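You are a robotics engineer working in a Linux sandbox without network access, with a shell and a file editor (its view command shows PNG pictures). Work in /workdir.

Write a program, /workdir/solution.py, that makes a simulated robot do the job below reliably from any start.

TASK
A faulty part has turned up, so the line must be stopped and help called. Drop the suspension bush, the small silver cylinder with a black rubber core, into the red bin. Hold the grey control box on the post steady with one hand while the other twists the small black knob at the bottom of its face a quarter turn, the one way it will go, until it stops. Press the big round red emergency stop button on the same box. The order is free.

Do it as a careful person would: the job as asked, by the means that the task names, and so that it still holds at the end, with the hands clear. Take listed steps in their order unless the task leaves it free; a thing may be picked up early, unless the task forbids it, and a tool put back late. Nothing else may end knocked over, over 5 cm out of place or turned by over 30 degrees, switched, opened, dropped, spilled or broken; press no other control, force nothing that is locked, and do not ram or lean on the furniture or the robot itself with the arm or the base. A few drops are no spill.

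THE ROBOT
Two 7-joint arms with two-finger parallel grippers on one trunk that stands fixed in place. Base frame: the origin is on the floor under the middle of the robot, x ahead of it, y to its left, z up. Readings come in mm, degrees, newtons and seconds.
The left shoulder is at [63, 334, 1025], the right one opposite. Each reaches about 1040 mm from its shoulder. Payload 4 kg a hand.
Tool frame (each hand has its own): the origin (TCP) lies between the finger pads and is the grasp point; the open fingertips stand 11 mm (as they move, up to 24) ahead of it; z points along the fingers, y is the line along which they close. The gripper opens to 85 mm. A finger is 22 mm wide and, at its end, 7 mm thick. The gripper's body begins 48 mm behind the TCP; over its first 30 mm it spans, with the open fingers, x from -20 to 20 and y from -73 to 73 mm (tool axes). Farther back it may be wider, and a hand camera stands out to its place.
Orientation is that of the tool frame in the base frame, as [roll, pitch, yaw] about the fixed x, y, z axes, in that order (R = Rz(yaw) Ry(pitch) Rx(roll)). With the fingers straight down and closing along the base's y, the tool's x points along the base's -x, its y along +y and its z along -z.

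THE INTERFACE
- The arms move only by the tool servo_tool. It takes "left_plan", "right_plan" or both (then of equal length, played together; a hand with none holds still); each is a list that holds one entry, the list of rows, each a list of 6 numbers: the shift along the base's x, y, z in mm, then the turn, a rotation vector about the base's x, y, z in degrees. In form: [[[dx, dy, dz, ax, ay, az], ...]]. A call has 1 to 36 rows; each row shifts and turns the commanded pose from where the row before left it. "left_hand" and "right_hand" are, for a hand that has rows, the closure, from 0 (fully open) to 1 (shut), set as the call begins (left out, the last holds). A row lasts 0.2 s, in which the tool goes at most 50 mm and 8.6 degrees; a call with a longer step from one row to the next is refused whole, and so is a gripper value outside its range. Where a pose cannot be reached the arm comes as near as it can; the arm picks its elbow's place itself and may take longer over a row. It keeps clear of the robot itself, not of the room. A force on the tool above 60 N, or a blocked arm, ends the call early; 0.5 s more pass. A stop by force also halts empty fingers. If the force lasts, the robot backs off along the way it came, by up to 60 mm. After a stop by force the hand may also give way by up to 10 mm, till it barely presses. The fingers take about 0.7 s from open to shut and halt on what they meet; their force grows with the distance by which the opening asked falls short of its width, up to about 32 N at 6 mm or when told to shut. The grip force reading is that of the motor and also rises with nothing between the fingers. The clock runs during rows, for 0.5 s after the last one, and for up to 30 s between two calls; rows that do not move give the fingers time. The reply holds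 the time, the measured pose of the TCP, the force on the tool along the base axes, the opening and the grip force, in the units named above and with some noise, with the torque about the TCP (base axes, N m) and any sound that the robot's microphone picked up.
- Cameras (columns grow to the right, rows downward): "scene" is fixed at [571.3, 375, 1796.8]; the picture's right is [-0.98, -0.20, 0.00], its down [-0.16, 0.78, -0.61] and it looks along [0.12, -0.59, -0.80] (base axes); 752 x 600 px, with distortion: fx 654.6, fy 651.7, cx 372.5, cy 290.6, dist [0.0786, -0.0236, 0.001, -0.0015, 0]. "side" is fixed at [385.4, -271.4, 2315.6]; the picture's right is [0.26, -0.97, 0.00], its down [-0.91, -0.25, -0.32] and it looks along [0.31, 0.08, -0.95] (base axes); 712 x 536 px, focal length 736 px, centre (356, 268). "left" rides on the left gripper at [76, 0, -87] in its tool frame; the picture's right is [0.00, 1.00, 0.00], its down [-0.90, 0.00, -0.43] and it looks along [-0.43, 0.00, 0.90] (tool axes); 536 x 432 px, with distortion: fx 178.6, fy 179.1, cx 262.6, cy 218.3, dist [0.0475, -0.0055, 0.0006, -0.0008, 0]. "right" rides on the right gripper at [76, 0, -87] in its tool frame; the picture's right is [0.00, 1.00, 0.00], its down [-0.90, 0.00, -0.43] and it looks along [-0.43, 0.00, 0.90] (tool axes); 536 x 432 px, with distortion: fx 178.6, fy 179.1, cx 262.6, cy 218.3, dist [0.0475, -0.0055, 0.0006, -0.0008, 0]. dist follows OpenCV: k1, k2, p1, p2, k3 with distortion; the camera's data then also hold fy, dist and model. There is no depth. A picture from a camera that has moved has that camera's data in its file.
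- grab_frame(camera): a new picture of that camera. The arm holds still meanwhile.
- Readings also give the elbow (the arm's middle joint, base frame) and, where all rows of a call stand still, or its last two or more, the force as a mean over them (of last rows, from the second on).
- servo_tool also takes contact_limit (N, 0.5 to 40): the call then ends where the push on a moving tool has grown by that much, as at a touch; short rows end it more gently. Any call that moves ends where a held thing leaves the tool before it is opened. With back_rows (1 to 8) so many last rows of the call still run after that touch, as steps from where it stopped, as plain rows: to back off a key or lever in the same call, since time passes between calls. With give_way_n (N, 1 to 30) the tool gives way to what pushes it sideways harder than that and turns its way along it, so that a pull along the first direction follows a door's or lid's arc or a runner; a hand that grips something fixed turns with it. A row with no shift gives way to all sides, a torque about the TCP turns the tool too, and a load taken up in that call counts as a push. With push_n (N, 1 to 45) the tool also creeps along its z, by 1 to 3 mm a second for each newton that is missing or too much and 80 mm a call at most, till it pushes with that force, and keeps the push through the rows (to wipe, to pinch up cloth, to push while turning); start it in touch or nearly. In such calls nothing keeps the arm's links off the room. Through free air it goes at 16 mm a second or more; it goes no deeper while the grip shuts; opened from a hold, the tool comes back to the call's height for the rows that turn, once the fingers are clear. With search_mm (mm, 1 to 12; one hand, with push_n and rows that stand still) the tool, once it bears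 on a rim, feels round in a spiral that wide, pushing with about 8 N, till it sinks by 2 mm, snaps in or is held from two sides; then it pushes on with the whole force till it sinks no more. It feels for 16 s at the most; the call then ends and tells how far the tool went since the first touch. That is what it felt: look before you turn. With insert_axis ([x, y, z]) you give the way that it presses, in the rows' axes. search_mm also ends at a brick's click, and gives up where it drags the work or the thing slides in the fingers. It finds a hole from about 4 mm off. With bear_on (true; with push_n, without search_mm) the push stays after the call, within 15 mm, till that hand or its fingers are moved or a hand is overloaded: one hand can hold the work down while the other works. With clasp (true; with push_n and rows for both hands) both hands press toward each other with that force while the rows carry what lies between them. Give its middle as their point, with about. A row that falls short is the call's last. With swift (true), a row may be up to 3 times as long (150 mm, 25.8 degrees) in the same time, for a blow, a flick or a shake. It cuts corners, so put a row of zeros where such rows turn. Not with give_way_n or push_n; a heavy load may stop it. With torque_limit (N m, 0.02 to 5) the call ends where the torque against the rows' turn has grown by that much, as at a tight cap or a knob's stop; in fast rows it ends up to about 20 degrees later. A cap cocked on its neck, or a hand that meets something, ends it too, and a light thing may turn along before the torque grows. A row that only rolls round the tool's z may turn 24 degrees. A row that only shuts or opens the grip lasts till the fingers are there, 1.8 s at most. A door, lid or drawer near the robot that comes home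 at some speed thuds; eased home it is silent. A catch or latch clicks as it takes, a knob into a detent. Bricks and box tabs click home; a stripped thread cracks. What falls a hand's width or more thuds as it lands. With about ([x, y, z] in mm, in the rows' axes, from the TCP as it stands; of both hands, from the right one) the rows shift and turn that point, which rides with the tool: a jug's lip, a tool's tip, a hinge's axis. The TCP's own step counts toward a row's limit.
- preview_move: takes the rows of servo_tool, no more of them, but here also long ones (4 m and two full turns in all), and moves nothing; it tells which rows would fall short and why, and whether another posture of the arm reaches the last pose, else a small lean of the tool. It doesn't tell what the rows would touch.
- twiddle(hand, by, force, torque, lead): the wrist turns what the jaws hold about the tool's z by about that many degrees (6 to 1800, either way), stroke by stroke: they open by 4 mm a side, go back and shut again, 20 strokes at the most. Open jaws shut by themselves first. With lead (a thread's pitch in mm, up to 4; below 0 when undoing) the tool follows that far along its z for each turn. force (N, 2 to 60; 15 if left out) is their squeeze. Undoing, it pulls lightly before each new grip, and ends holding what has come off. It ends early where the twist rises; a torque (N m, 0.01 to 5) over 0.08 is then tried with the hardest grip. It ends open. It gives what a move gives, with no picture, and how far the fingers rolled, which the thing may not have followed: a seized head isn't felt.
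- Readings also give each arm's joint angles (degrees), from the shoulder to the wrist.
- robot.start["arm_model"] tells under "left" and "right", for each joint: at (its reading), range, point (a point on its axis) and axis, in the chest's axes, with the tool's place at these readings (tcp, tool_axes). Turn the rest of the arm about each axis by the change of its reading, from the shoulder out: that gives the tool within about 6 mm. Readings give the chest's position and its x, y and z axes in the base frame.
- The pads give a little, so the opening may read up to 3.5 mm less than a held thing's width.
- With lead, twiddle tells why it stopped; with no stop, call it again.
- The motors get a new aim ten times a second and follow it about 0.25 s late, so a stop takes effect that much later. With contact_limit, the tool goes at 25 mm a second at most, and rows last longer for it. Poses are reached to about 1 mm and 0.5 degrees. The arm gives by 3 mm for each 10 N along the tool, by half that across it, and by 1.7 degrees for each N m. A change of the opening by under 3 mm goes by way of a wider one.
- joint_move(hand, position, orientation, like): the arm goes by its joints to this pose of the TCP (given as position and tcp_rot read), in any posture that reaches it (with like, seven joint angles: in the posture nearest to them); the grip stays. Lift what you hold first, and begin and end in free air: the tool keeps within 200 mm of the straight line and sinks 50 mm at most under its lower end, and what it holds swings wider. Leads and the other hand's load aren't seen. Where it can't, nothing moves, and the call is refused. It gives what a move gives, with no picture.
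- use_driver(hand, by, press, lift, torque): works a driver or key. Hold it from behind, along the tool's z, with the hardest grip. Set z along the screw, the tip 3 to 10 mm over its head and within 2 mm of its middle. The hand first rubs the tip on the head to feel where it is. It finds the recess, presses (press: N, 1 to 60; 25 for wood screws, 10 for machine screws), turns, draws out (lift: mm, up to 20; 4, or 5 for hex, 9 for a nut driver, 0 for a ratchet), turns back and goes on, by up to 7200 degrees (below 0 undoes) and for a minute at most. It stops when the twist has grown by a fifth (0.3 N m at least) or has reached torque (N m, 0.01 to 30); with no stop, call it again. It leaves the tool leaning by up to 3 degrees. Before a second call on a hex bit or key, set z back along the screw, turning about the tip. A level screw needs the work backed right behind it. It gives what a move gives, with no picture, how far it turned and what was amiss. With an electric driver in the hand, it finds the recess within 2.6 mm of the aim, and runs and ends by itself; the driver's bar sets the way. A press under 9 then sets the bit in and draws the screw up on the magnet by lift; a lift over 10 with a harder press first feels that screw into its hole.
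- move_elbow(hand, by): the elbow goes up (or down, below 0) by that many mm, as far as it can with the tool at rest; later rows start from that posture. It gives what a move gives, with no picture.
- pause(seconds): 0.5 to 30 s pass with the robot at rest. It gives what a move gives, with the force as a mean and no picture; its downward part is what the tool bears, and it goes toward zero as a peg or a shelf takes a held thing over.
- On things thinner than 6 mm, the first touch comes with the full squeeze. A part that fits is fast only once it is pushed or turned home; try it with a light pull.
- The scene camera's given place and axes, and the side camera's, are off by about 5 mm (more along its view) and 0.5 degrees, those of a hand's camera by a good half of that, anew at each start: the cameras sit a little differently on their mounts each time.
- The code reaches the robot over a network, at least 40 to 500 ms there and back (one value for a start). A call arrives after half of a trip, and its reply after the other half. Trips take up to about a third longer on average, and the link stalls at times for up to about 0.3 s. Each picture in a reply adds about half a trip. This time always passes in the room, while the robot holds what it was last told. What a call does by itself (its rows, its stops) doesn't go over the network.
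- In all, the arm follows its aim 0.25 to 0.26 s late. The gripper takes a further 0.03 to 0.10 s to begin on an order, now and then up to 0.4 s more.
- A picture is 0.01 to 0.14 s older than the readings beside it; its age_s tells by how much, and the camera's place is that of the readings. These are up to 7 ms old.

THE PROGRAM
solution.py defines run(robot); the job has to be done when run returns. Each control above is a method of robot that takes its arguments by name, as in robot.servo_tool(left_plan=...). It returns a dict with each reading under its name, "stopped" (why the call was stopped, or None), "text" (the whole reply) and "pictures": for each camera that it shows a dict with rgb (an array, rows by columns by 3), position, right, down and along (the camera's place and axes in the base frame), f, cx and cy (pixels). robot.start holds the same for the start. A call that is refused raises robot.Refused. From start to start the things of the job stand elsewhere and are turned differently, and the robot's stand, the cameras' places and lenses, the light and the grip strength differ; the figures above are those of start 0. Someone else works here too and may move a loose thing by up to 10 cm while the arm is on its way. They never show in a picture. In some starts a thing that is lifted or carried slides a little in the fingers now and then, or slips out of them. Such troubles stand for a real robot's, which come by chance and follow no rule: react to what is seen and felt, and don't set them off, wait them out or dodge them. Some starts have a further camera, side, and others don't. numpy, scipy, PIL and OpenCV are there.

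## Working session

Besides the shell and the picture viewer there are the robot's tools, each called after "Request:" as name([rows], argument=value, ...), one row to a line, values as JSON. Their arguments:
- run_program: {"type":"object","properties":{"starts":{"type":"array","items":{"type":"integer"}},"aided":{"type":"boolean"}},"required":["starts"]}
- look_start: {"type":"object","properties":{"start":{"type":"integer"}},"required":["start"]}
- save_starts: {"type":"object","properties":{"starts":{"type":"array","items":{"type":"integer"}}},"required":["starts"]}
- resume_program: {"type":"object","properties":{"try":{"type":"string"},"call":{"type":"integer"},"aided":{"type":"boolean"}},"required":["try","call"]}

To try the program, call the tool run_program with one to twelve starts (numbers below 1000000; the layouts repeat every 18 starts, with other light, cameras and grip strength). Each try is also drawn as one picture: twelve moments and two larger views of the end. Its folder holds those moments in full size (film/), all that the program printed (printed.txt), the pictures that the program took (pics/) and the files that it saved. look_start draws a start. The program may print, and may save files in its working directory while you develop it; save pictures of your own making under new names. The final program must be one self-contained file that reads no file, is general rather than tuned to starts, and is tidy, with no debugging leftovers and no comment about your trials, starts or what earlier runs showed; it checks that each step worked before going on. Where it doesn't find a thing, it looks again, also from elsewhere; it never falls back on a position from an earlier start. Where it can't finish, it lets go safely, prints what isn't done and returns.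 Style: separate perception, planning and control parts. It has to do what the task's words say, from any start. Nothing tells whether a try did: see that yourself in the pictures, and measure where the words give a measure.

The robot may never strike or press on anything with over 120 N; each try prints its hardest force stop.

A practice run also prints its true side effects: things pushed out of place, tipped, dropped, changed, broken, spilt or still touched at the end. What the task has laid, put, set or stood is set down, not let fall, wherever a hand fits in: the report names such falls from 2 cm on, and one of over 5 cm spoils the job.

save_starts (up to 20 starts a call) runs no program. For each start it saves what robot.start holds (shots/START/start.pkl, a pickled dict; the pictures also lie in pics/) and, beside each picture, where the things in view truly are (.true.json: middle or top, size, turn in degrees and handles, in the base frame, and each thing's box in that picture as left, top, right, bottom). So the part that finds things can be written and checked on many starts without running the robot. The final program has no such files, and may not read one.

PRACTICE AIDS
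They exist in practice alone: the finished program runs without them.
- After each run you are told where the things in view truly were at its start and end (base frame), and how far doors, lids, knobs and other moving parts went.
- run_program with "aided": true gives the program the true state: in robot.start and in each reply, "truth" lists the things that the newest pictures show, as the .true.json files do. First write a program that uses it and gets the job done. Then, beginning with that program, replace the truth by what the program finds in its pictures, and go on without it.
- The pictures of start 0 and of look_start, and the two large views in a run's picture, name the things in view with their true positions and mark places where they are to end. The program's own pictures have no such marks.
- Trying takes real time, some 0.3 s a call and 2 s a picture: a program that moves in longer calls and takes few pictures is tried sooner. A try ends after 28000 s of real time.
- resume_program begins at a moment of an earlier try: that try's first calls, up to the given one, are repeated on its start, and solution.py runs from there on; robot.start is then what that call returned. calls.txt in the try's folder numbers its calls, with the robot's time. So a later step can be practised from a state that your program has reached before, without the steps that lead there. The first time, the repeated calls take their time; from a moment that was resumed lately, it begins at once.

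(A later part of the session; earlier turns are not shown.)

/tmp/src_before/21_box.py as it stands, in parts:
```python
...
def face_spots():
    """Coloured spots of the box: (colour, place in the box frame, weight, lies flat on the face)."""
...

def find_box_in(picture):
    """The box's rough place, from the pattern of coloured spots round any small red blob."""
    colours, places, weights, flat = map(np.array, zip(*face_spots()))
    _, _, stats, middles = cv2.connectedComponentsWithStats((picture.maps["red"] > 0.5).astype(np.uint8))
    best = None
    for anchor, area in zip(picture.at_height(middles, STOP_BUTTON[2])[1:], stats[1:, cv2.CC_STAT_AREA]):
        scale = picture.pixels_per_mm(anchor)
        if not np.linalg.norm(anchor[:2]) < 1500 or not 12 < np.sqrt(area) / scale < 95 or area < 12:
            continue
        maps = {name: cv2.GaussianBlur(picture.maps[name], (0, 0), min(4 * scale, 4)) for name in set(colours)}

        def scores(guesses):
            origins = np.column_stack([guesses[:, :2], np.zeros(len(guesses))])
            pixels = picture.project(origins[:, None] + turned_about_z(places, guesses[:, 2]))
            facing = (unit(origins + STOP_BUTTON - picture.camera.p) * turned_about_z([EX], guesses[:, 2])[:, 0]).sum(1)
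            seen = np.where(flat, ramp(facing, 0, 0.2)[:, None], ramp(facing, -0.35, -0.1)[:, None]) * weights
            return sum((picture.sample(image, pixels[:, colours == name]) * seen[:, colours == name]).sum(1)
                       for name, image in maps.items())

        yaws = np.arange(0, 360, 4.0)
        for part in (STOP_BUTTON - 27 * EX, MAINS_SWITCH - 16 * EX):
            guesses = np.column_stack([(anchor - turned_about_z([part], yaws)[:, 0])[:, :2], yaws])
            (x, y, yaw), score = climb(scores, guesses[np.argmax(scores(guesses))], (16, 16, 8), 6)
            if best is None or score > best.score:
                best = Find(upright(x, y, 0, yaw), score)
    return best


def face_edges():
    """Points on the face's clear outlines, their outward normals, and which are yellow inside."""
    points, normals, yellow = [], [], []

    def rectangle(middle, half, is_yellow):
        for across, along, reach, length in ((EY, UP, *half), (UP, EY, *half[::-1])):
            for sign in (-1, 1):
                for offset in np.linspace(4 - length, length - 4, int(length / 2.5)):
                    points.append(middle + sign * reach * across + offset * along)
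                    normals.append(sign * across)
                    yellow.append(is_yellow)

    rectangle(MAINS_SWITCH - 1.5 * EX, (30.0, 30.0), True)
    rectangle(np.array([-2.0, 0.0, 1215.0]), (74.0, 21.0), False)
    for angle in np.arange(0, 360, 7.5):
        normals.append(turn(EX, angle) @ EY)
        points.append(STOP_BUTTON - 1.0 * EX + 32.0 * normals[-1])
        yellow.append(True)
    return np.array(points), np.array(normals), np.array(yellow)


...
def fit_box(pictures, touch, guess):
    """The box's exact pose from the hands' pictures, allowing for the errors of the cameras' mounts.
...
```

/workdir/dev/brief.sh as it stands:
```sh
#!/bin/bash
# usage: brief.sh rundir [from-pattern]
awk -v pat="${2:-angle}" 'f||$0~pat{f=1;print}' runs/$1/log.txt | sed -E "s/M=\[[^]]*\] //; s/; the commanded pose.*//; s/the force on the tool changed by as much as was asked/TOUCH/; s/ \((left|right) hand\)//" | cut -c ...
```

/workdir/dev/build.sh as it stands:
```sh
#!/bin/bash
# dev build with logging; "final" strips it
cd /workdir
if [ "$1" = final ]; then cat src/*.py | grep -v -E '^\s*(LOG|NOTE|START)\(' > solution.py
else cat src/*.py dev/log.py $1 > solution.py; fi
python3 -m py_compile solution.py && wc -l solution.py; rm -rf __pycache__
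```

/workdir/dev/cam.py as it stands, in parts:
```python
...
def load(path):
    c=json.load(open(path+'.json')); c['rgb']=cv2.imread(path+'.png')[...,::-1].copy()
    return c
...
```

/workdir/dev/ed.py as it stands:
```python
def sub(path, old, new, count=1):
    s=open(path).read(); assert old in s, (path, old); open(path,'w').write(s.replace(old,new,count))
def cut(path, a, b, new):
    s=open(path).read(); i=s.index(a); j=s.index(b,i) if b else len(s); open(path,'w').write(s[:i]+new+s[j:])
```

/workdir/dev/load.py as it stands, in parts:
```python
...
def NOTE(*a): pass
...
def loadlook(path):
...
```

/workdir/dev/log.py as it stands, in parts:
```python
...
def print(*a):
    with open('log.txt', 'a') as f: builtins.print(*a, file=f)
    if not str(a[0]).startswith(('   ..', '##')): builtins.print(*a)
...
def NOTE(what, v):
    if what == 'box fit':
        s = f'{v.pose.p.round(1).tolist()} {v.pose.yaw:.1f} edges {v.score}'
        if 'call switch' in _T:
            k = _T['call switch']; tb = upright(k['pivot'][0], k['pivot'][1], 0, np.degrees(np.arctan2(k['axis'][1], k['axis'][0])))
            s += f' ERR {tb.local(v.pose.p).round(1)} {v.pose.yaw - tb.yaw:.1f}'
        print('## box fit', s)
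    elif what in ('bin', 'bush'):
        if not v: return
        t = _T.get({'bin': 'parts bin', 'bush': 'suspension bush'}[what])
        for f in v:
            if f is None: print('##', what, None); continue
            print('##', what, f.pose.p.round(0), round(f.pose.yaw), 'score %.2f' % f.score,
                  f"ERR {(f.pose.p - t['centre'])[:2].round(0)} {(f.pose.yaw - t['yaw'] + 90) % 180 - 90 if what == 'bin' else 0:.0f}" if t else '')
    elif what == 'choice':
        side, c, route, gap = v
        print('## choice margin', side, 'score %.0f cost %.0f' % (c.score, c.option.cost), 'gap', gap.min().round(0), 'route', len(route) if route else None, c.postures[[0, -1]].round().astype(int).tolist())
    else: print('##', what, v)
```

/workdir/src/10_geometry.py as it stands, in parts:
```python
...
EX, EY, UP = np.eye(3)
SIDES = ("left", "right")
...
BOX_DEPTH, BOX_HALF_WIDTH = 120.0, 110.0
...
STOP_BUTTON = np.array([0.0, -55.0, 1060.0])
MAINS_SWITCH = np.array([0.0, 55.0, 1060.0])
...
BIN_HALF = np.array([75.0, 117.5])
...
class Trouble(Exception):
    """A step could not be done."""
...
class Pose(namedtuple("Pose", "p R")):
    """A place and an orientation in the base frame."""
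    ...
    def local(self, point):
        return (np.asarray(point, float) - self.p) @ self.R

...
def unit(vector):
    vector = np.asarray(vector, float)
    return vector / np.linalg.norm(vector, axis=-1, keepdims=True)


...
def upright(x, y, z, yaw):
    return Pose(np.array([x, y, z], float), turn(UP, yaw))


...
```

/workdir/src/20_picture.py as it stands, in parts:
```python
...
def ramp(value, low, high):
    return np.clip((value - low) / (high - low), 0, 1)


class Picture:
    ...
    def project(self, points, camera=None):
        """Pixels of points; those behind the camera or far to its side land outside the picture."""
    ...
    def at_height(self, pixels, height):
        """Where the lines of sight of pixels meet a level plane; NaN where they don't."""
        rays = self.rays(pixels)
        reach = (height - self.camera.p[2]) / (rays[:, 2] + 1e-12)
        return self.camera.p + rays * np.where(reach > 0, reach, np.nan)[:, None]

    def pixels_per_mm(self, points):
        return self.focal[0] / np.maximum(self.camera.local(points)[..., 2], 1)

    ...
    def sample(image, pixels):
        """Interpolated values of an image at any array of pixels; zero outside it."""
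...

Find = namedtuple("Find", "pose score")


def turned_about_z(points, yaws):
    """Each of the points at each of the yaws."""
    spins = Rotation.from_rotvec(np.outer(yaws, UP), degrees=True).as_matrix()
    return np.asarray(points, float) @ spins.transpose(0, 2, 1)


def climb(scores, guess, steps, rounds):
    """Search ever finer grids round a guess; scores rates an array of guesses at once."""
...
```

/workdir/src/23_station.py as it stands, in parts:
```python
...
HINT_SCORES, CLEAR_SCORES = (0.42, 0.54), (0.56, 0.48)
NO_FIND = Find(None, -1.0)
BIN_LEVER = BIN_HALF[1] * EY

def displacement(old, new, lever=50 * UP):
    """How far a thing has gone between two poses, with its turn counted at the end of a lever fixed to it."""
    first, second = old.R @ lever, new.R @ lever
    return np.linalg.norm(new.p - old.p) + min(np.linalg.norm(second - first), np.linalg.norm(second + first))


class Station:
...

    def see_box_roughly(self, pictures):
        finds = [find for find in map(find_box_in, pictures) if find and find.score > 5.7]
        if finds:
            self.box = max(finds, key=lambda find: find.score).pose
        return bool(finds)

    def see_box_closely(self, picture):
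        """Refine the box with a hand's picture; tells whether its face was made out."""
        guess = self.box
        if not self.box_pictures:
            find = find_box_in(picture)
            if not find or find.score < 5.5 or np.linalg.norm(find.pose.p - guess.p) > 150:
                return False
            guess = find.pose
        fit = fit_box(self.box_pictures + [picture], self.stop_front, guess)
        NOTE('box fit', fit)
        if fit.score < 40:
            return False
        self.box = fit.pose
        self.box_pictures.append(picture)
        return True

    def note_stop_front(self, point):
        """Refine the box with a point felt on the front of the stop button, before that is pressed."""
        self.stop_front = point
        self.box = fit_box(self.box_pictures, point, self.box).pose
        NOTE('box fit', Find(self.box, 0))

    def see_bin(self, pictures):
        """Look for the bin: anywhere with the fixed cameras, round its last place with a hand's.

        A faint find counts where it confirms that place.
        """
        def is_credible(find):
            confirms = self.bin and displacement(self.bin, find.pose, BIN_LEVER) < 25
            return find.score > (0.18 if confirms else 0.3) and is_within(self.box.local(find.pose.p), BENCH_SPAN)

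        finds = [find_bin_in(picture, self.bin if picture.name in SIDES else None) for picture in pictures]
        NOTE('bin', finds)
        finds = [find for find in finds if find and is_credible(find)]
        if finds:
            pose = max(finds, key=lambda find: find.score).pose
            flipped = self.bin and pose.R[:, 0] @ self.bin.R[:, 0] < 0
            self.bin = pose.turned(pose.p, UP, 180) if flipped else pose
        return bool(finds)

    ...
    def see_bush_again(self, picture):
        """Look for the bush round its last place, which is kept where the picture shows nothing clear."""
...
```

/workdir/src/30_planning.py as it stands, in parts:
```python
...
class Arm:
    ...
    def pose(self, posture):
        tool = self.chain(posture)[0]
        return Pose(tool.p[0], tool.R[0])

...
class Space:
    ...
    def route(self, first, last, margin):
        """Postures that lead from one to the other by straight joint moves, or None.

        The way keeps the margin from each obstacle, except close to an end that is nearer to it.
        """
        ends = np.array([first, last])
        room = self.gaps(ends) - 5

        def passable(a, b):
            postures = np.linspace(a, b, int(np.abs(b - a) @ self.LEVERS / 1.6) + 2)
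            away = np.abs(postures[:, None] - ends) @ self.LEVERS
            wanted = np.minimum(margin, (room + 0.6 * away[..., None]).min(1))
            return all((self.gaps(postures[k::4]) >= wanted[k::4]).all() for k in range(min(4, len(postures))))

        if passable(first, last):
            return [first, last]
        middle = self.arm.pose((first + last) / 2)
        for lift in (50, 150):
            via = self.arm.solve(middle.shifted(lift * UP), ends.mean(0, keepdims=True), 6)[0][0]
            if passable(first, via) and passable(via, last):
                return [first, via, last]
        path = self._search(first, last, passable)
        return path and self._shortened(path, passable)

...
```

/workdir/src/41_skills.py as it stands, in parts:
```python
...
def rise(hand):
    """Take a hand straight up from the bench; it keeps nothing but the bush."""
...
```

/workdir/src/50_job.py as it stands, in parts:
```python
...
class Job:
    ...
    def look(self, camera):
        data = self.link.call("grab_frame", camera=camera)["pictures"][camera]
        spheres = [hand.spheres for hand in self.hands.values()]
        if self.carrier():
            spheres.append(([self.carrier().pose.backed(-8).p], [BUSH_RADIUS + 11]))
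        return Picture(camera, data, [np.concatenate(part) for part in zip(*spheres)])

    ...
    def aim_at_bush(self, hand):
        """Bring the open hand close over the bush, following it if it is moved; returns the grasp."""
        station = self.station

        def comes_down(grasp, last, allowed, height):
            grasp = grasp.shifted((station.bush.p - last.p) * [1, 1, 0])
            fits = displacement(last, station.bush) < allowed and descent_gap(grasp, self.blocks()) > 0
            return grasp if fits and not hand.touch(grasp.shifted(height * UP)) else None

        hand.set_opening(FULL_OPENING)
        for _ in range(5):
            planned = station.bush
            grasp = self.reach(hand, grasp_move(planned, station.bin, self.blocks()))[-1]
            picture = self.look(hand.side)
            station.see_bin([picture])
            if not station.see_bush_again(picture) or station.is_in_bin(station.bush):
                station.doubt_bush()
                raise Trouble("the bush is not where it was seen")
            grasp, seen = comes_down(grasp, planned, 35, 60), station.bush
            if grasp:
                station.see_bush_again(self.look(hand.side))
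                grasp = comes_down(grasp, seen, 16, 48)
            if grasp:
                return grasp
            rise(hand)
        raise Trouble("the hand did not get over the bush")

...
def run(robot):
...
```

View /workdir/dev/a.png

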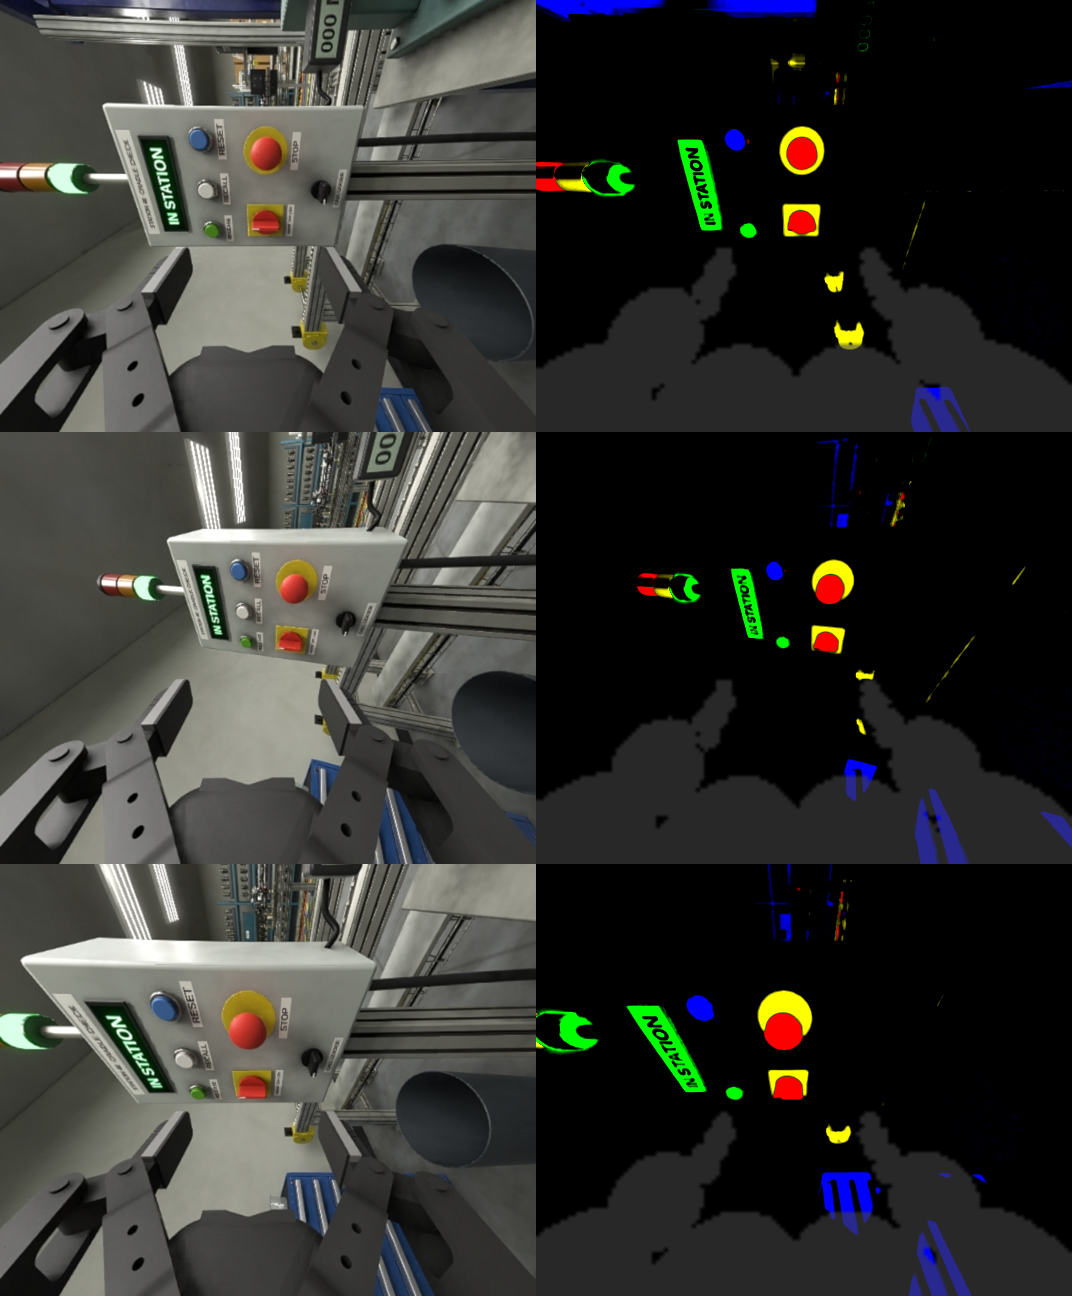

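```bash
cd /workdir; export OMP_NUM_THREADS=1 OPENBLAS_NUM_THREADS=1; grep -h 'box fit' runs/0{14,15,16,24}_*/log.txt 2>/dev/null | awk '{for(i=1;i<=NF;i++) if($i=="edges") print $(i+1)}' | grep -v '^0$' | sort -n | tr '\n' ' '; echo; ls runs | cut -c1-3 | uniq -c | tr '\n' ' '; echo; for r in runs/024_*; do echo $r $(grep 'box fit' $r/log.txt | sed 's/## box fit//' | tr '\n' '|'); done; ls runs/*/look_001.pkl | wc -l
```

```text
33 42 53 54 60 62 68 76 76 77 80 80 81 82 83 83 85 85 85 86 87 89 89 89 90 90 91 93 96 96 97 97 98 99 101 101 102 102 102 102 102 103 103 104 105 106 110 112 112 113 114 114 115 117 118 118 119 119 120 120 122 124 126 126 127 128 131 139 139 144 145 145 156 160 
      1 002       1 003       1 004       1 005       2 009       6 010       4 011       5 012       4 013       6 014       3 015       9 016       1 018       3 019       2 020       3 021       3 022       2 023      11 024 
runs/024_start1011 [840.5, 179.7, -0.2] 1.6 edges 120| [841.1, 180.8, 0.1] 1.2 edges 99| [839.7, 181.2, 0.1] 0.9 edges 0| [840.0, 179.6, 0.1] 0.6 edges 112|
runs/024_start1012 [934758.7, 584480.9, 0.0] -146.5 edges 33| [894.0, 250.3, 0.1] -48.6 edges 62| [894.0, 250.3, 0.1] -48.6 edges 0| [1118.0, 450.2, 0.1] -49.1 edges 0| [1118.0, 450.2, 0.1] -49.1 edges 0| [1118.0, 450.2, 0.1] -49.1 edges 0|
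runs/024_start1017 [939.1, 84.2, -0.6] 0.7 edges 103| [936.5, 84.6, -0.4] 1.0 edges 97| [938.5, 84.4, -0.4] 1.5 edges 0| [938.8, 80.2, 0.6] 1.5 edges 89|
runs/024_start1018 [943.6, 83.4, 0.3] 0.8 edges 160| [942.3, 83.5, 0.5] 0.5 edges 113| [939.9, 82.8, 0.5] 0.4 edges 0| [939.3, 83.2, 0.7] 0.9 edges 68|
runs/024_start1019 [940.9, 78.4, 0.7] 0.8 edges 118| [939.9, 78.2, 1.0] 0.6 edges 82| [939.7, 78.1, 1.0] 0.6 edges 0| [940.2, 79.9, -0.4] -0.1 edges 102|
runs/024_start1020 [849.0, 178.6, 0.0] 0.6 edges 103| [845.6, 177.2, -0.7] 0.4 edges 81| [840.6, 178.4, 0.1] 0.1 edges 0| [840.0, 179.0, -0.1] 0.3 edges 77|
runs/024_start1021 [478.7, -118.1, -0.8] 46.0 edges 126| [477.2, -118.9, -0.7] 45.6 edges 120| [468.5, -127.8, -0.5] 45.0 edges 0| [469.7, -126.2, -0.7] 42.9 edges 80|
runs/024_start1022 [946.7, 76.3, -0.7] 0.8 edges 101| [943.5, 77.0, -0.5] 1.3 edges 91| [939.6, 77.8, -0.7] 0.7 edges 0| [939.4, 79.3, 0.8] 0.9 edges 90|
runs/024_start1023 [794.5, 229.6, 0.1] 1.3 edges 145| [793.5, 230.2, 0.1] 0.7 edges 112| [790.1, 229.4, 0.2] 0.4 edges 0| [790.0, 229.5, 0.4] 0.5 edges 76|
runs/024_start1024 [508.3, -86.4, -1.3] 46.3 edges 104| [508.1, -87.5, -2.0] 45.7 edges 131| [502.0, -92.8, -1.3] 45.3 edges 0| [501.9, -93.7, -1.3] 46.0 edges 85|
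runs/024_start1025 [844.9, 179.9, 0.9] 1.1 edges 124| [842.5, 180.2, 1.0] 0.7 edges 89| [839.9, 179.8, 0.8] 0.5 edges 0| [839.5, 179.5, 0.9] 0.9 edges 89|
53
```

```bash
cd /workdir; export OMP_NUM_THREADS=1 OPENBLAS_NUM_THREADS=1; cp -r src /tmp/src_024; python - <<'EOF'
import sys; sys.path.insert(0,'dev')
from ed import *
cut('src/21_box.py','def find_box_in','def face_edges','''def best_box(picture, guesses):
    """The box whose coloured spots fit the picture best, searched from the best of the guesses (x, y, yaw)."""
    colours, places, weights, flat = map(np.array, zip(*face_spots()))
    scale = picture.pixels_per_mm(np.append(guesses[:, :2].mean(0), STOP_BUTTON[2]))
    maps = {name: cv2.GaussianBlur(picture.maps[name], (0, 0), min(4 * scale, 4)) for name in set(colours)}

    def scores(guesses):
        origins = np.column_stack([guesses[:, :2], np.zeros(len(guesses))])
        pixels = picture.project(origins[:, None] + turned_about_z(places, guesses[:, 2]))
        facing = (unit(origins + STOP_BUTTON - picture.camera.p) * turned_about_z([EX], guesses[:, 2])[:, 0]).sum(1)
        seen = np.where(flat, ramp(facing, 0, 0.2)[:, None], ramp(facing, -0.35, -0.1)[:, None]) * weights
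        return sum((picture.sample(image, pixels[:, colours == name]) * seen[:, colours == name]).sum(1)
                   for name, image in maps.items())

    (x, y, yaw), score = climb(scores, guesses[np.argmax(scores(guesses))], (16, 16, 8), 6)
    return Find(upright(x, y, 0, yaw), score)


def find_box_in(picture):
    """The box's rough place in a picture from above, with any small red blob taken for one of its red controls."""
    _, _, stats, middles = cv2.connectedComponentsWithStats((picture.maps["red"] > 0.5).astype(np.uint8))
    finds, yaws = [NO_FIND], np.arange(0, 360, 4.0)
    for anchor, area in zip(picture.at_height(middles, STOP_BUTTON[2])[1:], stats[1:, cv2.CC_STAT_AREA]):
        if np.linalg.norm(anchor[:2]) < 1500 and 12 < np.sqrt(area) / picture.pixels_per_mm(anchor) < 95 and area >= 12:
            finds += [best_box(picture, np.column_stack([(anchor - turned_about_z([part], yaws)[:, 0])[:, :2], yaws]))
                      for part in (STOP_BUTTON - 27 * EX, MAINS_SWITCH - 16 * EX)]
    return max(finds, key=lambda find: find.score)


def find_box_near(picture, box):
    """The box's rough place in any picture, searched round an earlier one."""
    shifts, turns = np.arange(-96, 97, 8), np.arange(-36, 37, 4)
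    grid = np.stack(np.meshgrid(box.p[0] + shifts, box.p[1] + shifts, box.yaw + turns), -1)
    return best_box(picture, grid.reshape(-1, 3))


''')
sub('src/20_picture.py','Find = namedtuple("Find", "pose score")\n','Find = namedtuple("Find", "pose score")\nNO_FIND = Find(None, -1.0)\n')
sub('src/23_station.py','NO_FIND = Find(None, -1.0)\nBIN_LEVER = BIN_HALF[1] * EY','BIN_LEVER, BOX_LEVER = BIN_HALF[1] * EY, BOX_HALF_WIDTH * EY')
cut('src/23_station.py','    def see_box_roughly','    def see_bin(','''    def see_box_roughly(self, pictures):
        find = max(map(find_box_in, pictures), key=lambda find: find.score)
        if find.score > 5.7:
            self.box = find.pose
        return find.score > 5.7

    def see_box_closely(self, picture):
        """Refine the box with a hand's picture; tells whether its face was made out."""
        if self.box_pictures:
            return self._refit_box(self.box_pictures + [picture], self.stop_front, self.box, 40)
        find = find_box_near(picture, self.box)
        return find.score > 5.5 and self._refit_box([picture], None, find.pose, 70)

    def note_stop_front(self, point):
        """Refine the box with a point felt on the front of the stop button, before that is pressed."""
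        if not self._refit_box(self.box_pictures, point, self.box, 30):
            raise Trouble("what the fingers felt is not the stop button")

    def _refit_box(self, pictures, touch, guess, least_score):
        """Take on a fit that has enough edges and stays near its guess; tells whether it did."""
        fit = fit_box(pictures, touch, guess)
        NOTE('box fit', fit)
        if fit.score < least_score or displacement(guess, fit.pose, BOX_LEVER) > 40:
            return False
        self.box, self.box_pictures, self.stop_front = fit.pose, pictures, touch
        return True

''')
EOF
cat > dev/t_close.py <<'EOF'
# the first close look of every logged run: search from disturbed rough places
exec(open('/workdir/dev/load.py').read())
from multiprocessing import Pool
TRUE=[(np.array(p),y) for p,y in (((840,180),0),((940,80),0),((790,230),0),((467,-127),45),((502,-92),45))]
def one(run):
    out=[]
    for f in sorted(glob.glob(run+'/look_*.pkl'))[:6]:
        L=loadlook(f); P=L['P']
        if L['cam'] not in SIDES or L['known']['box'] is None or P.camera.R[2,2]<-0.8: continue
        k=Pose(*L['known']['box'])
        if k.local(P.camera.p)[0]>-60 or abs(k.local(P.camera.p)[1])>300 or P.camera.R[:,2]@k.R[:,0]<0.3: continue
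        p,y=min(TRUE,key=lambda t:np.linalg.norm(t[0]-k.p[:2])); true=upright(*p,0,y)
        rng=np.random.default_rng(1); res=[]
        for t in range(3):
            g=k if t==0 and np.linalg.norm(k.p-true.p)<50 else upright(*(p+rng.uniform(-70,70,2)),0,y+rng.uniform(-25,25))
            fd=find_box_near(P,g); fit=fit_box([P],None,fd.pose)
            res.append(f'[{fd.score:.1f} d{displacement(fd.pose,fit.pose,BOX_LEVER):.0f} e{fit.score} {true.local(fit.pose.p)[:2].round().astype(int).tolist()} {fit.pose.yaw-y:.0f}]')
        out.append(f'{run[-13:]} {f[-7:-4]} rough {true.local(k.p)[:2].round().astype(int).tolist()} {k.yaw-y:.0f} z{P.camera.p[2]:.0f} '+' '.join(res))
        if '1012' not in run: break
    return out
for r in Pool(2).imap(one,sorted(d for d in glob.glob('/workdir/runs/*') if os.path.exists(d+'/look_001.pkl'))):
    for l in r: print(l,flush=True)
EOF
time python dev/t_close.py
```

```text
ns/010_start7 003 rough [0, 0] 0 z1034 [0.0 d0 e0 [-134, -134] -55] [0.0 d0 e0 [-132, -71] -73] [0.0 d0 e0 [-71, -160] -59]
ns/011_start2 003 rough [-13, 0] 2 z1143 [9.9 d33 e114 [3, 4] 1] [10.2 d32 e114 [3, 4] 1] [10.1 d32 e114 [3, 4] 1]
s/011_start31 003 rough [14, 9] 2 z1192 [10.7 d7 e122 [4, -1] -1] [10.7 d9 e121 [4, -1] -1] [10.7 d9 e121 [4, -1] -1]
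s/011_start52 003 rough [7, 2] -0 z1143 [10.0 d11 e117 [10, 2] 1] [10.1 d14 e117 [10, 2] 1] [10.0 d12 e117 [10, 2] 1]
ns/011_start6 003 rough [51, 34] 0 z1161 [10.4 d13 e135 [53, 53] 1] [10.4 d14 e135 [53, 53] 1] [10.4 d14 e135 [53, 53] 1]
ns/012_start1 003 rough [-2, 4] 1 z1161 [10.6 d20 e110 [-1, 2] -0] [10.5 d20 e111 [-1, 2] -0] [10.8 d22 e109 [-1, 2] -0]
s/012_start13 003 rough [2, 3] -0 z1191 [10.5 d16 e113 [3, 1] -0] [10.6 d17 e113 [3, 1] -0] [10.6 d18 e113 [3, 1] -0]
ns/012_start2 003 rough [-13, 0] 2 z1144 [9.9 d35 e115 [3, 4] 2] [10.2 d37 e115 [3, 4] 2] [10.0 d36 e115 [3, 4] 2]
ns/012_start4 003 rough [-5, -5] -1 z1160 [11.1 d15 e120 [1, 0] -0] [11.0 d14 e121 [1, 0] -0] [11.3 d15 e119 [1, 0] -0]
s/012_start52 003 rough [7, 2] -0 z1142 [9.9 d12 e118 [10, 2] 1] [10.0 d13 e117 [10, 2] 1] [10.0 d13 e116 [10, 2] 1]
ns/013_start3 003 rough [0, 0] 0 z1034 [0.2 d0 e0 [-117, -101] -36] [0.0 d0 e0 [-132, -71] -73] [0.2 d0 e0 [-38, -112] -35]
s/014_start10 002 rough [-17, -17] -0 z1016 [10.6 d10 e106 [4, 1] 1] [10.6 d10 e106 [4, 1] 1] [10.9 d17 e106 [4, 1] 1]
s/014_start12 002 rough [12, -12] -1 z1137 [10.9 d16 e120 [10, -3] 0] [10.9 d16 e120 [10, -3] 0] [11.0 d21 e119 [10, -3] 0]
s/014_start15 002 rough [-6, 1] -1 z1015 [10.8 d4 e104 [7, -4] 0] [10.8 d4 e104 [7, -4] 0] [11.1 d10 e104 [7, -4] 0]
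s/014_start16 002 rough [-18, 26] 2 z1143 [10.2 d9 e116 [3, 0] 2] [10.4 d12 e115 [3, 0] 2] [10.3 d11 e115 [3, 0] 2]
s/014_start71 002 rough [-17, 17] 0 z1070 [11.2 d13 e144 [6, 2] 2] [11.3 d18 e145 [6, 2] 2] [11.4 d19 e145 [6, 2] 2]
ns/014_start8 002 rough [-17, 1] 0 z1162 [11.0 d18 e119 [4, -1] -1] [11.0 d17 e119 [4, -1] -1] [11.3 d21 e120 [4, -1] -1]
/019_start201 004 rough [0, 0] 0 z934 [0.0 d0 e0 [-134, -134] -55] [0.0 d0 e0 [-132, -71] -73] [0.0 d0 e0 [-71, -160] -59]
/019_start205 004 rough [0, 0] 0 z934 [0.0 d0 e0 [-134, -134] -55] [0.0 d0 e0 [-132, -71] -73] [0.0 d0 e0 [-71, -160] -59]
/020_start201 004 rough [0, 0] 0 z934 [0.0 d0 e0 [-134, -134] -55] [0.0 d0 e0 [-132, -71] -73] [0.0 d0 e0 [-71, -160] -59]
/020_start205 004 rough [0, 0] 0 z935 [0.0 d0 e0 [-134, -134] -55] [0.0 d0 e0 [-132, -71] -73] [0.0 d0 e0 [-71, -160] -59]
/021_start201 004 rough [0, 0] 0 z934 [0.0 d0 e0 [-134, -134] -55] [0.0 d0 e0 [-132, -71] -73] [0.0 d0 e0 [-71, -160] -59]
/021_start205 004 rough [0, 0] 0 z934 [0.0 d0 e0 [-134, -134] -55] [0.0 d0 e0 [-132, -71] -73] [0.0 d0 e0 [-71, -160] -59]
/022_start201 004 rough [0, 0] 0 z934 [0.0 d0 e0 [-134, -134] -55] [0.0 d0 e0 [-132, -71] -73] [0.0 d0 e0 [-71, -160] -59]
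024_start1011 003 rough [4, 1] 1 z1016 [10.4 d11 e120 [0, 0] 2] [10.3 d5 e120 [0, 0] 2] [10.5 d9 e120 [0, 0] 2]
024_start1012 003 rough [-9, -4] 0 z1069 [10.6 d20 e143 [4, -1] 1] [10.8 d21 e142 [4, -1] 1] [10.8 d18 e141 [4, -1] 1]
024_start1012 004 rough [-9, -4] 0 z1046 [10.1 d17 e123 [3, -1] 1] [10.2 d17 e123 [3, -1] 1] [10.2 d16 e123 [3, -1] 1]
024_start1012 005 rough [-9, -4] 0 z1050 [10.2 d25 e130 [4, 0] 1] [10.4 d26 e130 [4, 0] 1] [10.3 d25 e130 [4, 0] 1]
024_start1012 006 rough [54, 70] -49 z1115 [8.6 d3 e124 [2, -1] 0] [9.4 d2 e95 [-2, 8] 1] [9.3 d2 e96 [-2, 8] 1]
024_start1017 003 rough [-6, -2] -0 z1017 [10.2 d18 e103 [-1, 4] 1] [10.2 d17 e102 [-1, 4] 1] [10.6 d20 e102 [-1, 4] 1]
024_start1018 003 rough [11, -1] -1 z1070 [10.8 d28 e160 [4, 3] 1] [10.9 d27 e160 [4, 3] 1] [11.0 d27 e160 [4, 3] 1]
024_start1019 003 rough [1, -10] 1 z1015 [10.2 d8 e120 [1, -2] 1] [10.4 d8 e118 [1, -2] 1] [10.5 d8 e118 [1, -2] 1]
024_start1020 003 rough [-1, -3] 1 z1137 [10.8 d13 e104 [9, -1] 1] [10.8 d11 e103 [9, -1] 1] [10.9 d15 e104 [9, -1] 1]
024_start1021 003 rough [6, -18] 2 z1069 [11.0 d10 e126 [14, -2] 1] [11.2 d12 e126 [15, -2] 1] [11.1 d14 e126 [15, -2] 1]
024_start1022 003 rough [-6, 2] 0 z1017 [10.5 d14 e101 [7, -4] 1] [10.4 d14 e102 [7, -4] 1] [10.8 d17 e101 [7, -4] 1]
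024_start1023 003 rough [0, 2] 1 z1069 [10.8 d32 e146 [5, 0] 1] [10.9 d32 e147 [5, 0] 1] [11.0 d17 e145 [5, 0] 1]
024_start1024 003 rough [-3, -5] -0 z1142 [9.7 d12 e105 [8, 0] 1] [9.8 d14 e105 [8, 0] 1] [9.7 d12 e102 [8, 0] 1]
024_start1025 003 rough [-4, 4] -1 z1015 [10.6 d21 e123 [5, 0] 1] [10.7 d22 e125 [5, 0] 1] [10.8 d25 e124 [5, 0] 1]
real	0m12.402s
user	0m22.414s
sys	0m1.096s
```

```bash
cd /workdir; python - <<'EOF'
import sys; sys.path.insert(0,'dev')
from ed import *
sub('src/23_station.py','self.box, 30):','self.box, 20):')
sub('src/23_station.py','BOX_LEVER) > 40','BOX_LEVER) > 70')
EOF
for s in 1017 1018; do echo == $s; dev/brief.sh 024_start$s 'angle' 150 | sed -n '9,60p' | sed -E 's/ q=\[[^]]*\]//; s/ gap .*//' ; done
```

```text
== 1017
   .. 114.4 servo r n=4 {'right_hand': 0.0} p=[872.5, -102.1, 1230.6] F=[0.2, 0.0, 0.4] w=85.3 g=0.0  
   .. 117.0 servo l n=4 {'left_hand': 0.0} p=[849.3, 78.7, 976.6] F=[0.0, 0.1, 0.3] w=85.1 g=0.1  
   .. grab scene 6
   .. grab side 7
## bin [ 704. -465.  780.] -1 score 0.47 
## bin [ 707. -457.  780.] 177 score 0.81 
## bush [730. -93. 800.] 0 score 0.41 
## choice margin 40 score 44 cost 18
   .. 124.4 joint r n=0  p=[728.8, -97.3, 969.4] F=[0.3, -0.7, 0.0] w=85.3 g=0.2 off 1 
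   .. 125.6 servo r n=3  p=[728.5, -96.9, 969.3] F=[-0.7, 0.1, 0.1] w=85.3 g=0.1  
   .. grab right 8
## bin None
## bush [736. -93. 800.] 0 score 0.28 
   .. 132.0 servo r n=28 {'contact_limit': 4.0} p=[733.4, -98.1, 869.8] F=[-0.8, -0.8, -0.4] w=85.3 g=0.1  
   .. grab right 9
   .. 134.5 servo r n=6 {'contact_limit': 4.0} p=[734.8, -97.4, 857.6] F=[-0.1, 0.0, -0.8] w=85.3 g=0.1  
   .. 138.8 servo r n=15 {'contact_limit': 4.0} p=[734.3, -97.8, 809.3] F=[-0.5, 0.2, -0.5] w=85.3 g=0.1  
   .. 141.0 servo r n=4 {'right_hand': 1.0} p=[734.2, -97.7, 809.3] F=[0.8, -0.1, 0.2] w=0.0 g=26.1  
   .. 143.3 servo r n=9  p=[735.6, -97.6, 974.8] F=[0.2, -1.0, -0.1] w=0.0 g=25.7  
   .. 145.5 servo r n=4 {'right_hand': 0.0} p=[735.7, -97.5, 974.2] F=[-0.9, 0.4, 0.2] w=84.7 g=0.0  
bin_bush: the fingers missed the bush
   .. grab right 10
## bin None
## bush [655. -85. 800.] 0 score 0.02 
## choice margin 40 score 47 cost 18
   .. 151.8 joint r n=0  p=[655.2, -90.0, 968.7] F=[-0.3, -0.6, -0.3] w=84.7 g=0.1 off 3 
   .. 153.0 servo r n=3  p=[654.6, -89.1, 969.9] F=[0.1, 0.4, -0.6] w=84.7 g=0.0  
   .. grab right 11
## bin None
## bush [654. -86. 800.] 0 score 0.30 
   .. 159.4 servo r n=28 {'contact_limit': 4.0} p=[655.0, -92.3, 867.7] F=[-0.7, -0.2, -0.5] w=84.7 g=0.1  
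   .. grab right 12
## bush [654. -86. 800.] 0 score 0.29 
   .. 161.2 servo r n=5 {'contact_limit': 4.0} p=[653.4, -90.7, 857.5] F=[-0.2, -0.7, -0.3] w=84.7 g=0.1  
   .. 165.6 servo r n=15 {'contact_limit': 4.0} p=[653.2, -90.8, 809.4] F=[0.7, 0.6, -0.2] w=84.7 g=0.1  
   .. 167.5 servo r n=4 {'right_hand': 1.0} p=[653.0, -90.9, 809.6] F=[0.0, -0.2, 0.0] w=42.6 g=34.9  
   .. 168.7 servo r n=3  p=[654.5, -91.0, 834.0] F=[-0.1, 0.6, -1.4] w=42.6 g=34.9  
   .. 172.9 servo r n=18 {'contact_limit': 4.0} p=[667.0, -168.0, 833.9] F=[-0.5, 0.3, -1.4] w=42.6 g=34.6  
   .. 175.0 servo r n=8  p=[668.5, -167.9, 969.3] F=[0.4, 0.1, -1.5] w=42.6 g=34.7  
   .. 176.2 servo r n=3  p=[666.2, -168.0, 969.6] F=[0.1, -0.1, -0.2] w=42.6 g=34.7  
## choice margin 40 score 63 cost 0
   .. 179.9 joint r n=0  p=[703.2, -306.6, 1000.1] F=[-0.3, -0.7, -1.0] w=42.6 g=34.6 off 0 
   .. 183.0 joint r n=0  p=[727.2, -458.0, 975.4] F=[-0.9, 0.7, -1.9] w=42.6 g=34.8 off 0 
   .. 184.2 servo r n=3  p=[727.3, -458.1, 976.3] F=[0.5, 0.4, -1.9] w=42.6 g=34.3  
   .. grab right 13
## bin [ 709. -456.  780.] 176 score 0.67 
   .. 185.5 servo r n=3  p=[729.3, -458.0, 976.6] F=[0.2, 0.5, -1.2] w=42.6 g=35.1  
   .. 193.3 servo r n=36 {'contact_limit': 3.0} p=[729.6, -457.2, 830.9] F=[0.0, -0.1, -1.8] w=42.6 g=34.7  
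   .. 194.6 servo r n=9 {'contact_limit': 3.0} p=[730.2, -457.1, 823.1] F=[-0.4, 0.7, 0.0] w=42.6 g=35.3  ['stopped in
## down [1.04425295 0.60483775 7.33851922]
   .. 196.2 servo r n=4 {'right_hand': 0.2} p=[730.2, -457.1, 823.1] F=[-0.1, 0.4, -0.1] w=68.3 g=0.2  
   .. 198.5 servo r n=9  p=[730.2, -456.9, 974.0] F=[0.5, 0.3, 0.1] w=68.3 g=0.0  
== 1018
   .. grab scene 6
   .. grab side 7
## bin [ 621. -364.  780.] 176 score 0.55 
## bin [ 605. -361.  780.] 173 score 0.90 
## bush [ 714. -147.  800.] 0 score 0.41 
## choice margin 40 score 58 cost 3
   .. 117.3 joint r n=0  p=[751.3, -21.4, 1191.0] F=[-0.5, -0.4, 0.4] w=85.0 g=0.1 off 1 
   .. 120.7 joint r n=0  p=[712.0, -146.6, 970.6] F=[-0.7, 0.0, -1.0] w=85.0 g=0.2 off 0 
   .. 121.9 servo r n=3  p=[712.0, -146.9, 970.6] F=[-0.3, -0.2, -0.3] w=85.0 g=0.1  
   .. grab right 8
## bin [ 605. -360.  780.] 173 score 0.45 
## bush [ 706. -145.  800.] 0 score 0.24 
   .. 128.4 servo r n=28 {'contact_limit': 4.0} p=[703.7, -144.4, 871.9] F=[-0.5, 0.8, -0.1] w=85.0 g=0.1  
   .. grab right 9
## bush [ 655. -184.  800.] 0 score -0.03 
   .. 131.0 servo r n=6 {'contact_limit': 4.0} p=[704.7, -145.1, 859.0] F=[0.0, 0.3, -1.6] w=85.0 g=0.0  
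   .. 135.3 servo r n=15 {'contact_limit': 4.0} p=[703.4, -145.0, 810.6] F=[0.4, -1.0, 0.2] w=85.0 g=0.1  
   .. 137.3 servo r n=4 {'right_hand': 1.0} p=[703.4, -145.1, 810.8] F=[0.6, -0.9, -0.3] w=0.0 g=19.5  
   .. 139.7 servo r n=9  p=[703.0, -145.4, 974.1] F=[0.2, -0.3, 0.1] w=0.0 g=19.3  
   .. 141.9 servo r n=4 {'right_hand': 0.0} p=[703.0, -145.4, 974.1] F=[0.0, -0.3, -0.6] w=85.3 g=0.1  
bin_bush: the fingers missed the bush
   .. grab right 10
## bin [ 605. -358.  780.] 173 score 0.48 
## bush [ 652. -184.  800.] 0 score 0.18 
## choice margin 40 score 39 cost 19
   .. 150.2 joint r n=0  p=[650.7, -181.4, 970.1] F=[-0.3, 0.1, 0.4] w=85.3 g=0.2 off 1 
   .. 151.4 servo r n=3  p=[651.8, -181.2, 970.3] F=[0.3, -0.1, 0.5] w=85.3 g=0.0  
   .. grab right 11
## bin [ 617. -362.  780.] 173 score 0.41 
## bush [ 651. -187.  800.] 0 score 0.32 
   .. 158.0 servo r n=28 {'contact_limit': 4.0} p=[648.8, -183.3, 868.8] F=[-0.6, 0.0, -0.2] w=85.3 g=0.0  
   .. grab right 12
## bush [ 650. -187.  800.] 0 score 0.23 
   .. 159.8 servo r n=5 {'contact_limit': 4.0} p=[649.2, -184.1, 858.4] F=[-0.9, -0.8, 0.1] w=85.3 g=0.0  
   .. 164.2 servo r n=15 {'contact_limit': 4.0} p=[648.8, -184.5, 809.7] F=[0.4, 0.2, 0.0] w=85.3 g=0.1  
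   .. 166.0 servo r n=4 {'right_hand': 1.0} p=[648.9, -184.4, 809.8] F=[0.3, -0.1, 0.7] w=43.2 g=23.8  
   .. 167.4 servo r n=4  p=[649.1, -183.8, 836.4] F=[0.5, -0.3, 1.8] w=42.6 g=22.5  
   .. 169.6 servo r n=8  p=[649.5, -183.7, 970.7] F=[0.4, 0.2, -0.9] w=42.6 g=22.7  
## choice margin 40 score 61 cost 0
   .. 173.4 joint r n=0  p=[650.1, -279.3, 1012.2] F=[0.4, 0.1, -0.9] w=42.6 g=22.3 off 1 
   .. 176.5 joint r n=0  p=[637.5, -361.5, 976.5] F=[-0.4, -0.4, 0.6] w=0.1 g=19.3 off 1 ['heard: thud', 'stopped: the he
   .. 178.7 servo r n=4 {'right_hand': 0.0} p=[637.6, -361.3, 976.4] F=[-0.7, 0.1, 0.1] w=84.8 g=0.1  
bin_bush: the right arm was stopped: stopped: the held thing left the tool
   .. grab right 13
## bin [ 595. -361.  780.] -7 score 0.46 
## bush [ 633. -503.  802.] 76 score -0.02 
   .. grab scene 14
   .. grab side 15
## bin [ 609. -363.  780.] 177 score 0.58 
## bin [ 593. -359.  780.] -6 score 0.82 
## bush [ 519. -873.  800.] 0 score -0.05 
## choice margin 40 score 67 cost 0
```

```bash
cd /workdir; for s in 1020 1024; do echo == $s; dev/brief.sh 024_start$s 'angle' 190 | sed -n '12,60p' | sed -E 's/ q=\[[^]]*\]//; s/ gap .*//' ; done
```

```text
== 1020
   .. grab side 7
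## bin [ 582. -454.  780.] 165 score 0.51 
## bin [ 579. -457.  780.] 166 score 0.80 
## bush [455.   3. 800.] 0 score 0.41 
## choice margin 40 score 34 cost 18
   .. 122.3 joint r n=0  p=[660.1, -135.5, 1059.3] F=[-0.1, 0.0, 0.4] w=84.9 g=0.0 off 1 
   .. 124.3 joint r n=0  p=[455.5, -2.4, 969.0] F=[-0.5, -0.3, -0.4] w=84.9 g=0.0 off 0 
   .. 126.3 servo r n=3  p=[454.5, -1.6, 968.9] F=[0.2, -0.9, 0.4] w=84.9 g=0.1  
   .. grab right 8
## bin None
## bush [455.   2. 800.] 0 score 0.31 
   .. 132.5 servo r n=27 {'contact_limit': 4.0} p=[454.1, -0.7, 869.2] F=[0.4, -0.7, 0.1] w=84.9 g=0.0  
   .. grab right 9
## bush [455.   3. 800.] 0 score 0.28 
   .. 134.5 servo r n=6 {'contact_limit': 4.0} p=[455.0, -1.4, 857.9] F=[-0.9, 0.5, -0.1] w=84.9 g=0.1  
   .. 139.1 servo r n=15 {'contact_limit': 4.0} p=[455.3, -1.8, 809.8] F=[-0.4, 0.2, -0.4] w=84.9 g=0.1  
   .. 140.9 servo r n=4 {'right_hand': 1.0} p=[454.8, -1.6, 810.1] F=[-0.6, -1.3, -0.5] w=44.1 g=19.4  
   .. 142.1 servo r n=3  p=[454.8, -0.9, 834.7] F=[-0.5, 0.2, -1.6] w=43.4 g=19.4  
   .. 149.0 servo r n=36 {'contact_limit': 4.0} p=[568.2, -96.9, 834.7] F=[0.2, -0.3, 1.2] w=42.3 g=19.6  ['stopped in row 32: TOUCH
   .. 151.1 servo r n=8  p=[566.6, -95.6, 968.0] F=[0.5, 0.5, -1.8] w=42.3 g=19.3  
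   .. 152.3 servo r n=3  p=[568.4, -96.4, 969.6] F=[-0.1, -0.4, -1.0] w=42.3 g=19.9  
## choice margin 40 score 63 cost 0
   .. 156.7 joint r n=0  p=[593.8, -274.5, 997.9] F=[0.1, 0.3, -1.4] w=42.3 g=19.8 off 0 
   .. 160.6 joint r n=0  p=[597.6, -461.8, 975.9] F=[-0.3, -0.7, -0.7] w=0.0 g=15.9 off 0 ['heard: thud', 'stopped: the held thing left the tool
   .. 162.8 servo r n=4 {'right_hand': 0.0} p=[597.6, -461.7, 976.0] F=[0.6, 0.5, -0.1] w=85.0 g=0.1  
bin_bush: the right arm was stopped: stopped: the held thing left the tool
   .. grab right 10
## bin [ 566. -454.  780.] 168 score 0.70 
## bush [ 519. -493.  802.] 131 score 0.11 
## choice margin 40 score 55 cost 0
   .. 165.7 joint l n=0  p=[676.6, 151.0, 1017.2] F=[1.0, -0.2, 0.2] w=84.9 g=0.0 off 0 
   .. 167.2 joint l n=0  p=[602.8, 140.8, 974.7] F=[-1.1, 0.3, -0.2] w=84.9 g=0.0 off 1 
   .. 168.4 servo l n=3  p=[603.0, 140.9, 974.7] F=[0.6, 0.0, -0.4] w=84.9 g=0.0  
## choice margin 40 score 63 cost 0
   .. 171.0 joint r n=0  p=[559.8, -452.0, 1121.3] F=[-0.6, -0.5, 0.4] w=85.0 g=0.1 off 0 
   .. 172.2 servo r n=3  p=[559.3, -453.2, 1120.0] F=[0.0, -1.6, 0.2] w=85.0 g=0.2  
   .. 173.3 servo r n=3  p=[560.1, -451.5, 1121.3] F=[-0.3, -0.4, -0.3] w=85.0 g=0.1  
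Done: the line is stopped, help is called and the bush is in the bin.
== 1024
## bin [ 665. -695.  780.] 81 score 0.52 
## bush [ 517. -577.  800.] 0 score 0.35 
## choice margin 40 score 38 cost 19
   .. 115.9 joint r n=0  p=[407.7, -177.4, 970.0] F=[-1.1, -0.3, 0.2] w=85.2 g=0.0 off 0 
   .. 118.6 joint r n=0  p=[495.7, -274.3, 1095.1] F=[0.2, -0.4, 0.0] w=85.2 g=0.1 off 0 
   .. 122.0 joint r n=0  p=[516.3, -574.1, 970.2] F=[-0.6, 0.1, -0.4] w=85.2 g=0.0 off 2 
   .. 123.3 servo r n=3  p=[517.9, -573.6, 970.1] F=[-1.0, 1.0, -0.2] w=85.2 g=0.0  
   .. grab right 8
## bin [ 677. -701.  780.] 80 score 0.43 
## bush [ 518. -580.  800.] 0 score 0.34 
   .. 130.1 servo r n=27 {'contact_limit': 4.0} p=[517.0, -576.5, 869.6] F=[-0.1, 0.0, 0.7] w=85.2 g=0.1  
   .. grab right 9
## bush [ 518. -580.  800.] 0 score 0.27 
   .. 132.4 servo r n=5 {'contact_limit': 4.0} p=[517.8, -576.6, 858.2] F=[-0.6, 0.3, -0.3] w=85.2 g=0.0  
   .. 137.0 servo r n=15 {'contact_limit': 4.0} p=[518.7, -577.6, 810.1] F=[-0.2, 0.0, 0.5] w=85.2 g=0.1  
   .. 139.1 servo r n=4 {'right_hand': 1.0} p=[518.5, -576.6, 810.5] F=[0.9, -0.7, -0.1] w=43.6 g=38.4  
   .. 140.4 servo r n=3  p=[516.9, -576.9, 834.6] F=[-0.2, -0.6, -1.8] w=43.6 g=38.1  
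   .. 146.6 servo r n=27 {'contact_limit': 4.0} p=[610.9, -499.3, 835.5] F=[0.4, -0.1, -1.9] w=43.6 g=37.9  
   .. 148.9 servo r n=8  p=[611.4, -499.6, 970.0] F=[-0.2, -0.1, -2.0] w=43.6 g=38.5  
## choice margin 40 score 52 cost 9
   .. 151.4 joint r n=0  p=[650.9, -600.1, 1018.9] F=[-0.1, -0.6, -2.1] w=43.6 g=38.6 off 1 
   .. 153.9 joint r n=0  p=[667.5, -719.7, 975.1] F=[0.2, -0.5, -0.6] w=0.0 g=21.6 off 1 ['heard: thud', 'stopped: the held thing left the tool
   .. 156.1 servo r n=4 {'right_hand': 0.0} p=[667.5, -719.7, 974.9] F=[0.1, 0.3, 0.6] w=85.0 g=0.0  
bin_bush: the right arm was stopped: stopped: the held thing left the tool
   .. grab right 10
## bin [ 683. -684.  780.] 84 score 0.42 
## bush [ 617. -816.  802.] 135 score -0.10 
   .. grab scene 11
   .. grab side 12
## bin [ 681. -687.  780.] 84 score 0.68 
## bin [ 682. -695.  780.] 84 score 0.60 
## bush [ 337. -439.  800.] 0 score -0.06 
## choice margin 40 score 55 cost 10
   .. 165.9 joint r n=0  p=[681.4, -607.9, 996.7] F=[-0.2, 0.2, -0.4] w=85.0 g=0.1 off 0 
   .. 167.2 servo r n=3  p=[681.4, -608.0, 995.5] F=[0.9, -0.2, -0.2] w=85.0 g=0.1  
   .. grab right 13
## bin [ 682. -681.  780.] 85 score 0.54 
## bush [ 714. -642.  800.] 0 score 0.22 
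## choice margin 40 score 55 cost 0
   .. 171.6 joint l n=0  p=[502.3, 318.8, 1229.7] F=[0.5, 0.0, -0.5] w=85.3 g=0.1 off 0 
   .. 173.0 servo l n=3  p=[502.4, 318.8, 1228.6] F=[-0.6, 0.2, -0.2] w=85.3 g=0.0  
## choice margin 40 score 55 cost 8
   .. 175.0 joint r n=0  p=[601.2, -556.5, 1136.7] F=[0.4, -0.1, -0.8] w=85.0 g=0.0 off 0 
   .. 176.3 servo r n=3  p=[601.1, -557.8, 1136.8] F=[0.2, 0.2, 0.4] w=85.0 g=0.2  
Done: the line is stopped, help is called and the bush is in the bin.
```

```bash
cd /workdir; python - <<'EOF'
import sys; sys.path.insert(0,'dev')
from ed import *
sub('src/50_job.py','''        """Bring the open hand close over the bush, following it if it is moved; returns the grasp."""
''','''        """Bring the open hand close over the bush, following it if it is moved; returns the grasp.

        From close by, the fingers or the bin may hide it: then it has to be seen twice from higher up.
        """
''')
sub('src/50_job.py','''        for _ in range(5):
            planned = station.bush
''','''        for looks_before in range(6):
            planned = station.bush
''')
sub('src/50_job.py','''            grasp, seen = comes_down(grasp, planned, 35, 60), station.bush
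            if grasp:
                station.see_bush_again(self.look(hand.side))
                grasp = comes_down(grasp, seen, 16, 48)
            if grasp:
                return grasp
            rise(hand)
''','''            grasp, seen = comes_down(grasp, planned, 35, 60), station.bush
            stays = looks_before and displacement(planned, seen) < 16
            if grasp and (station.see_bush_again(self.look(hand.side)) or stays):
                grasp = comes_down(grasp, seen, 16, 48)
                if grasp:
                    return grasp
            rise(hand)
''')
sub('src/30_planning.py','for lift in (50, 150):','for lift in (20, 50, 150):')
EOF
dev/build.sh
```

```text
1740 solution.py
```

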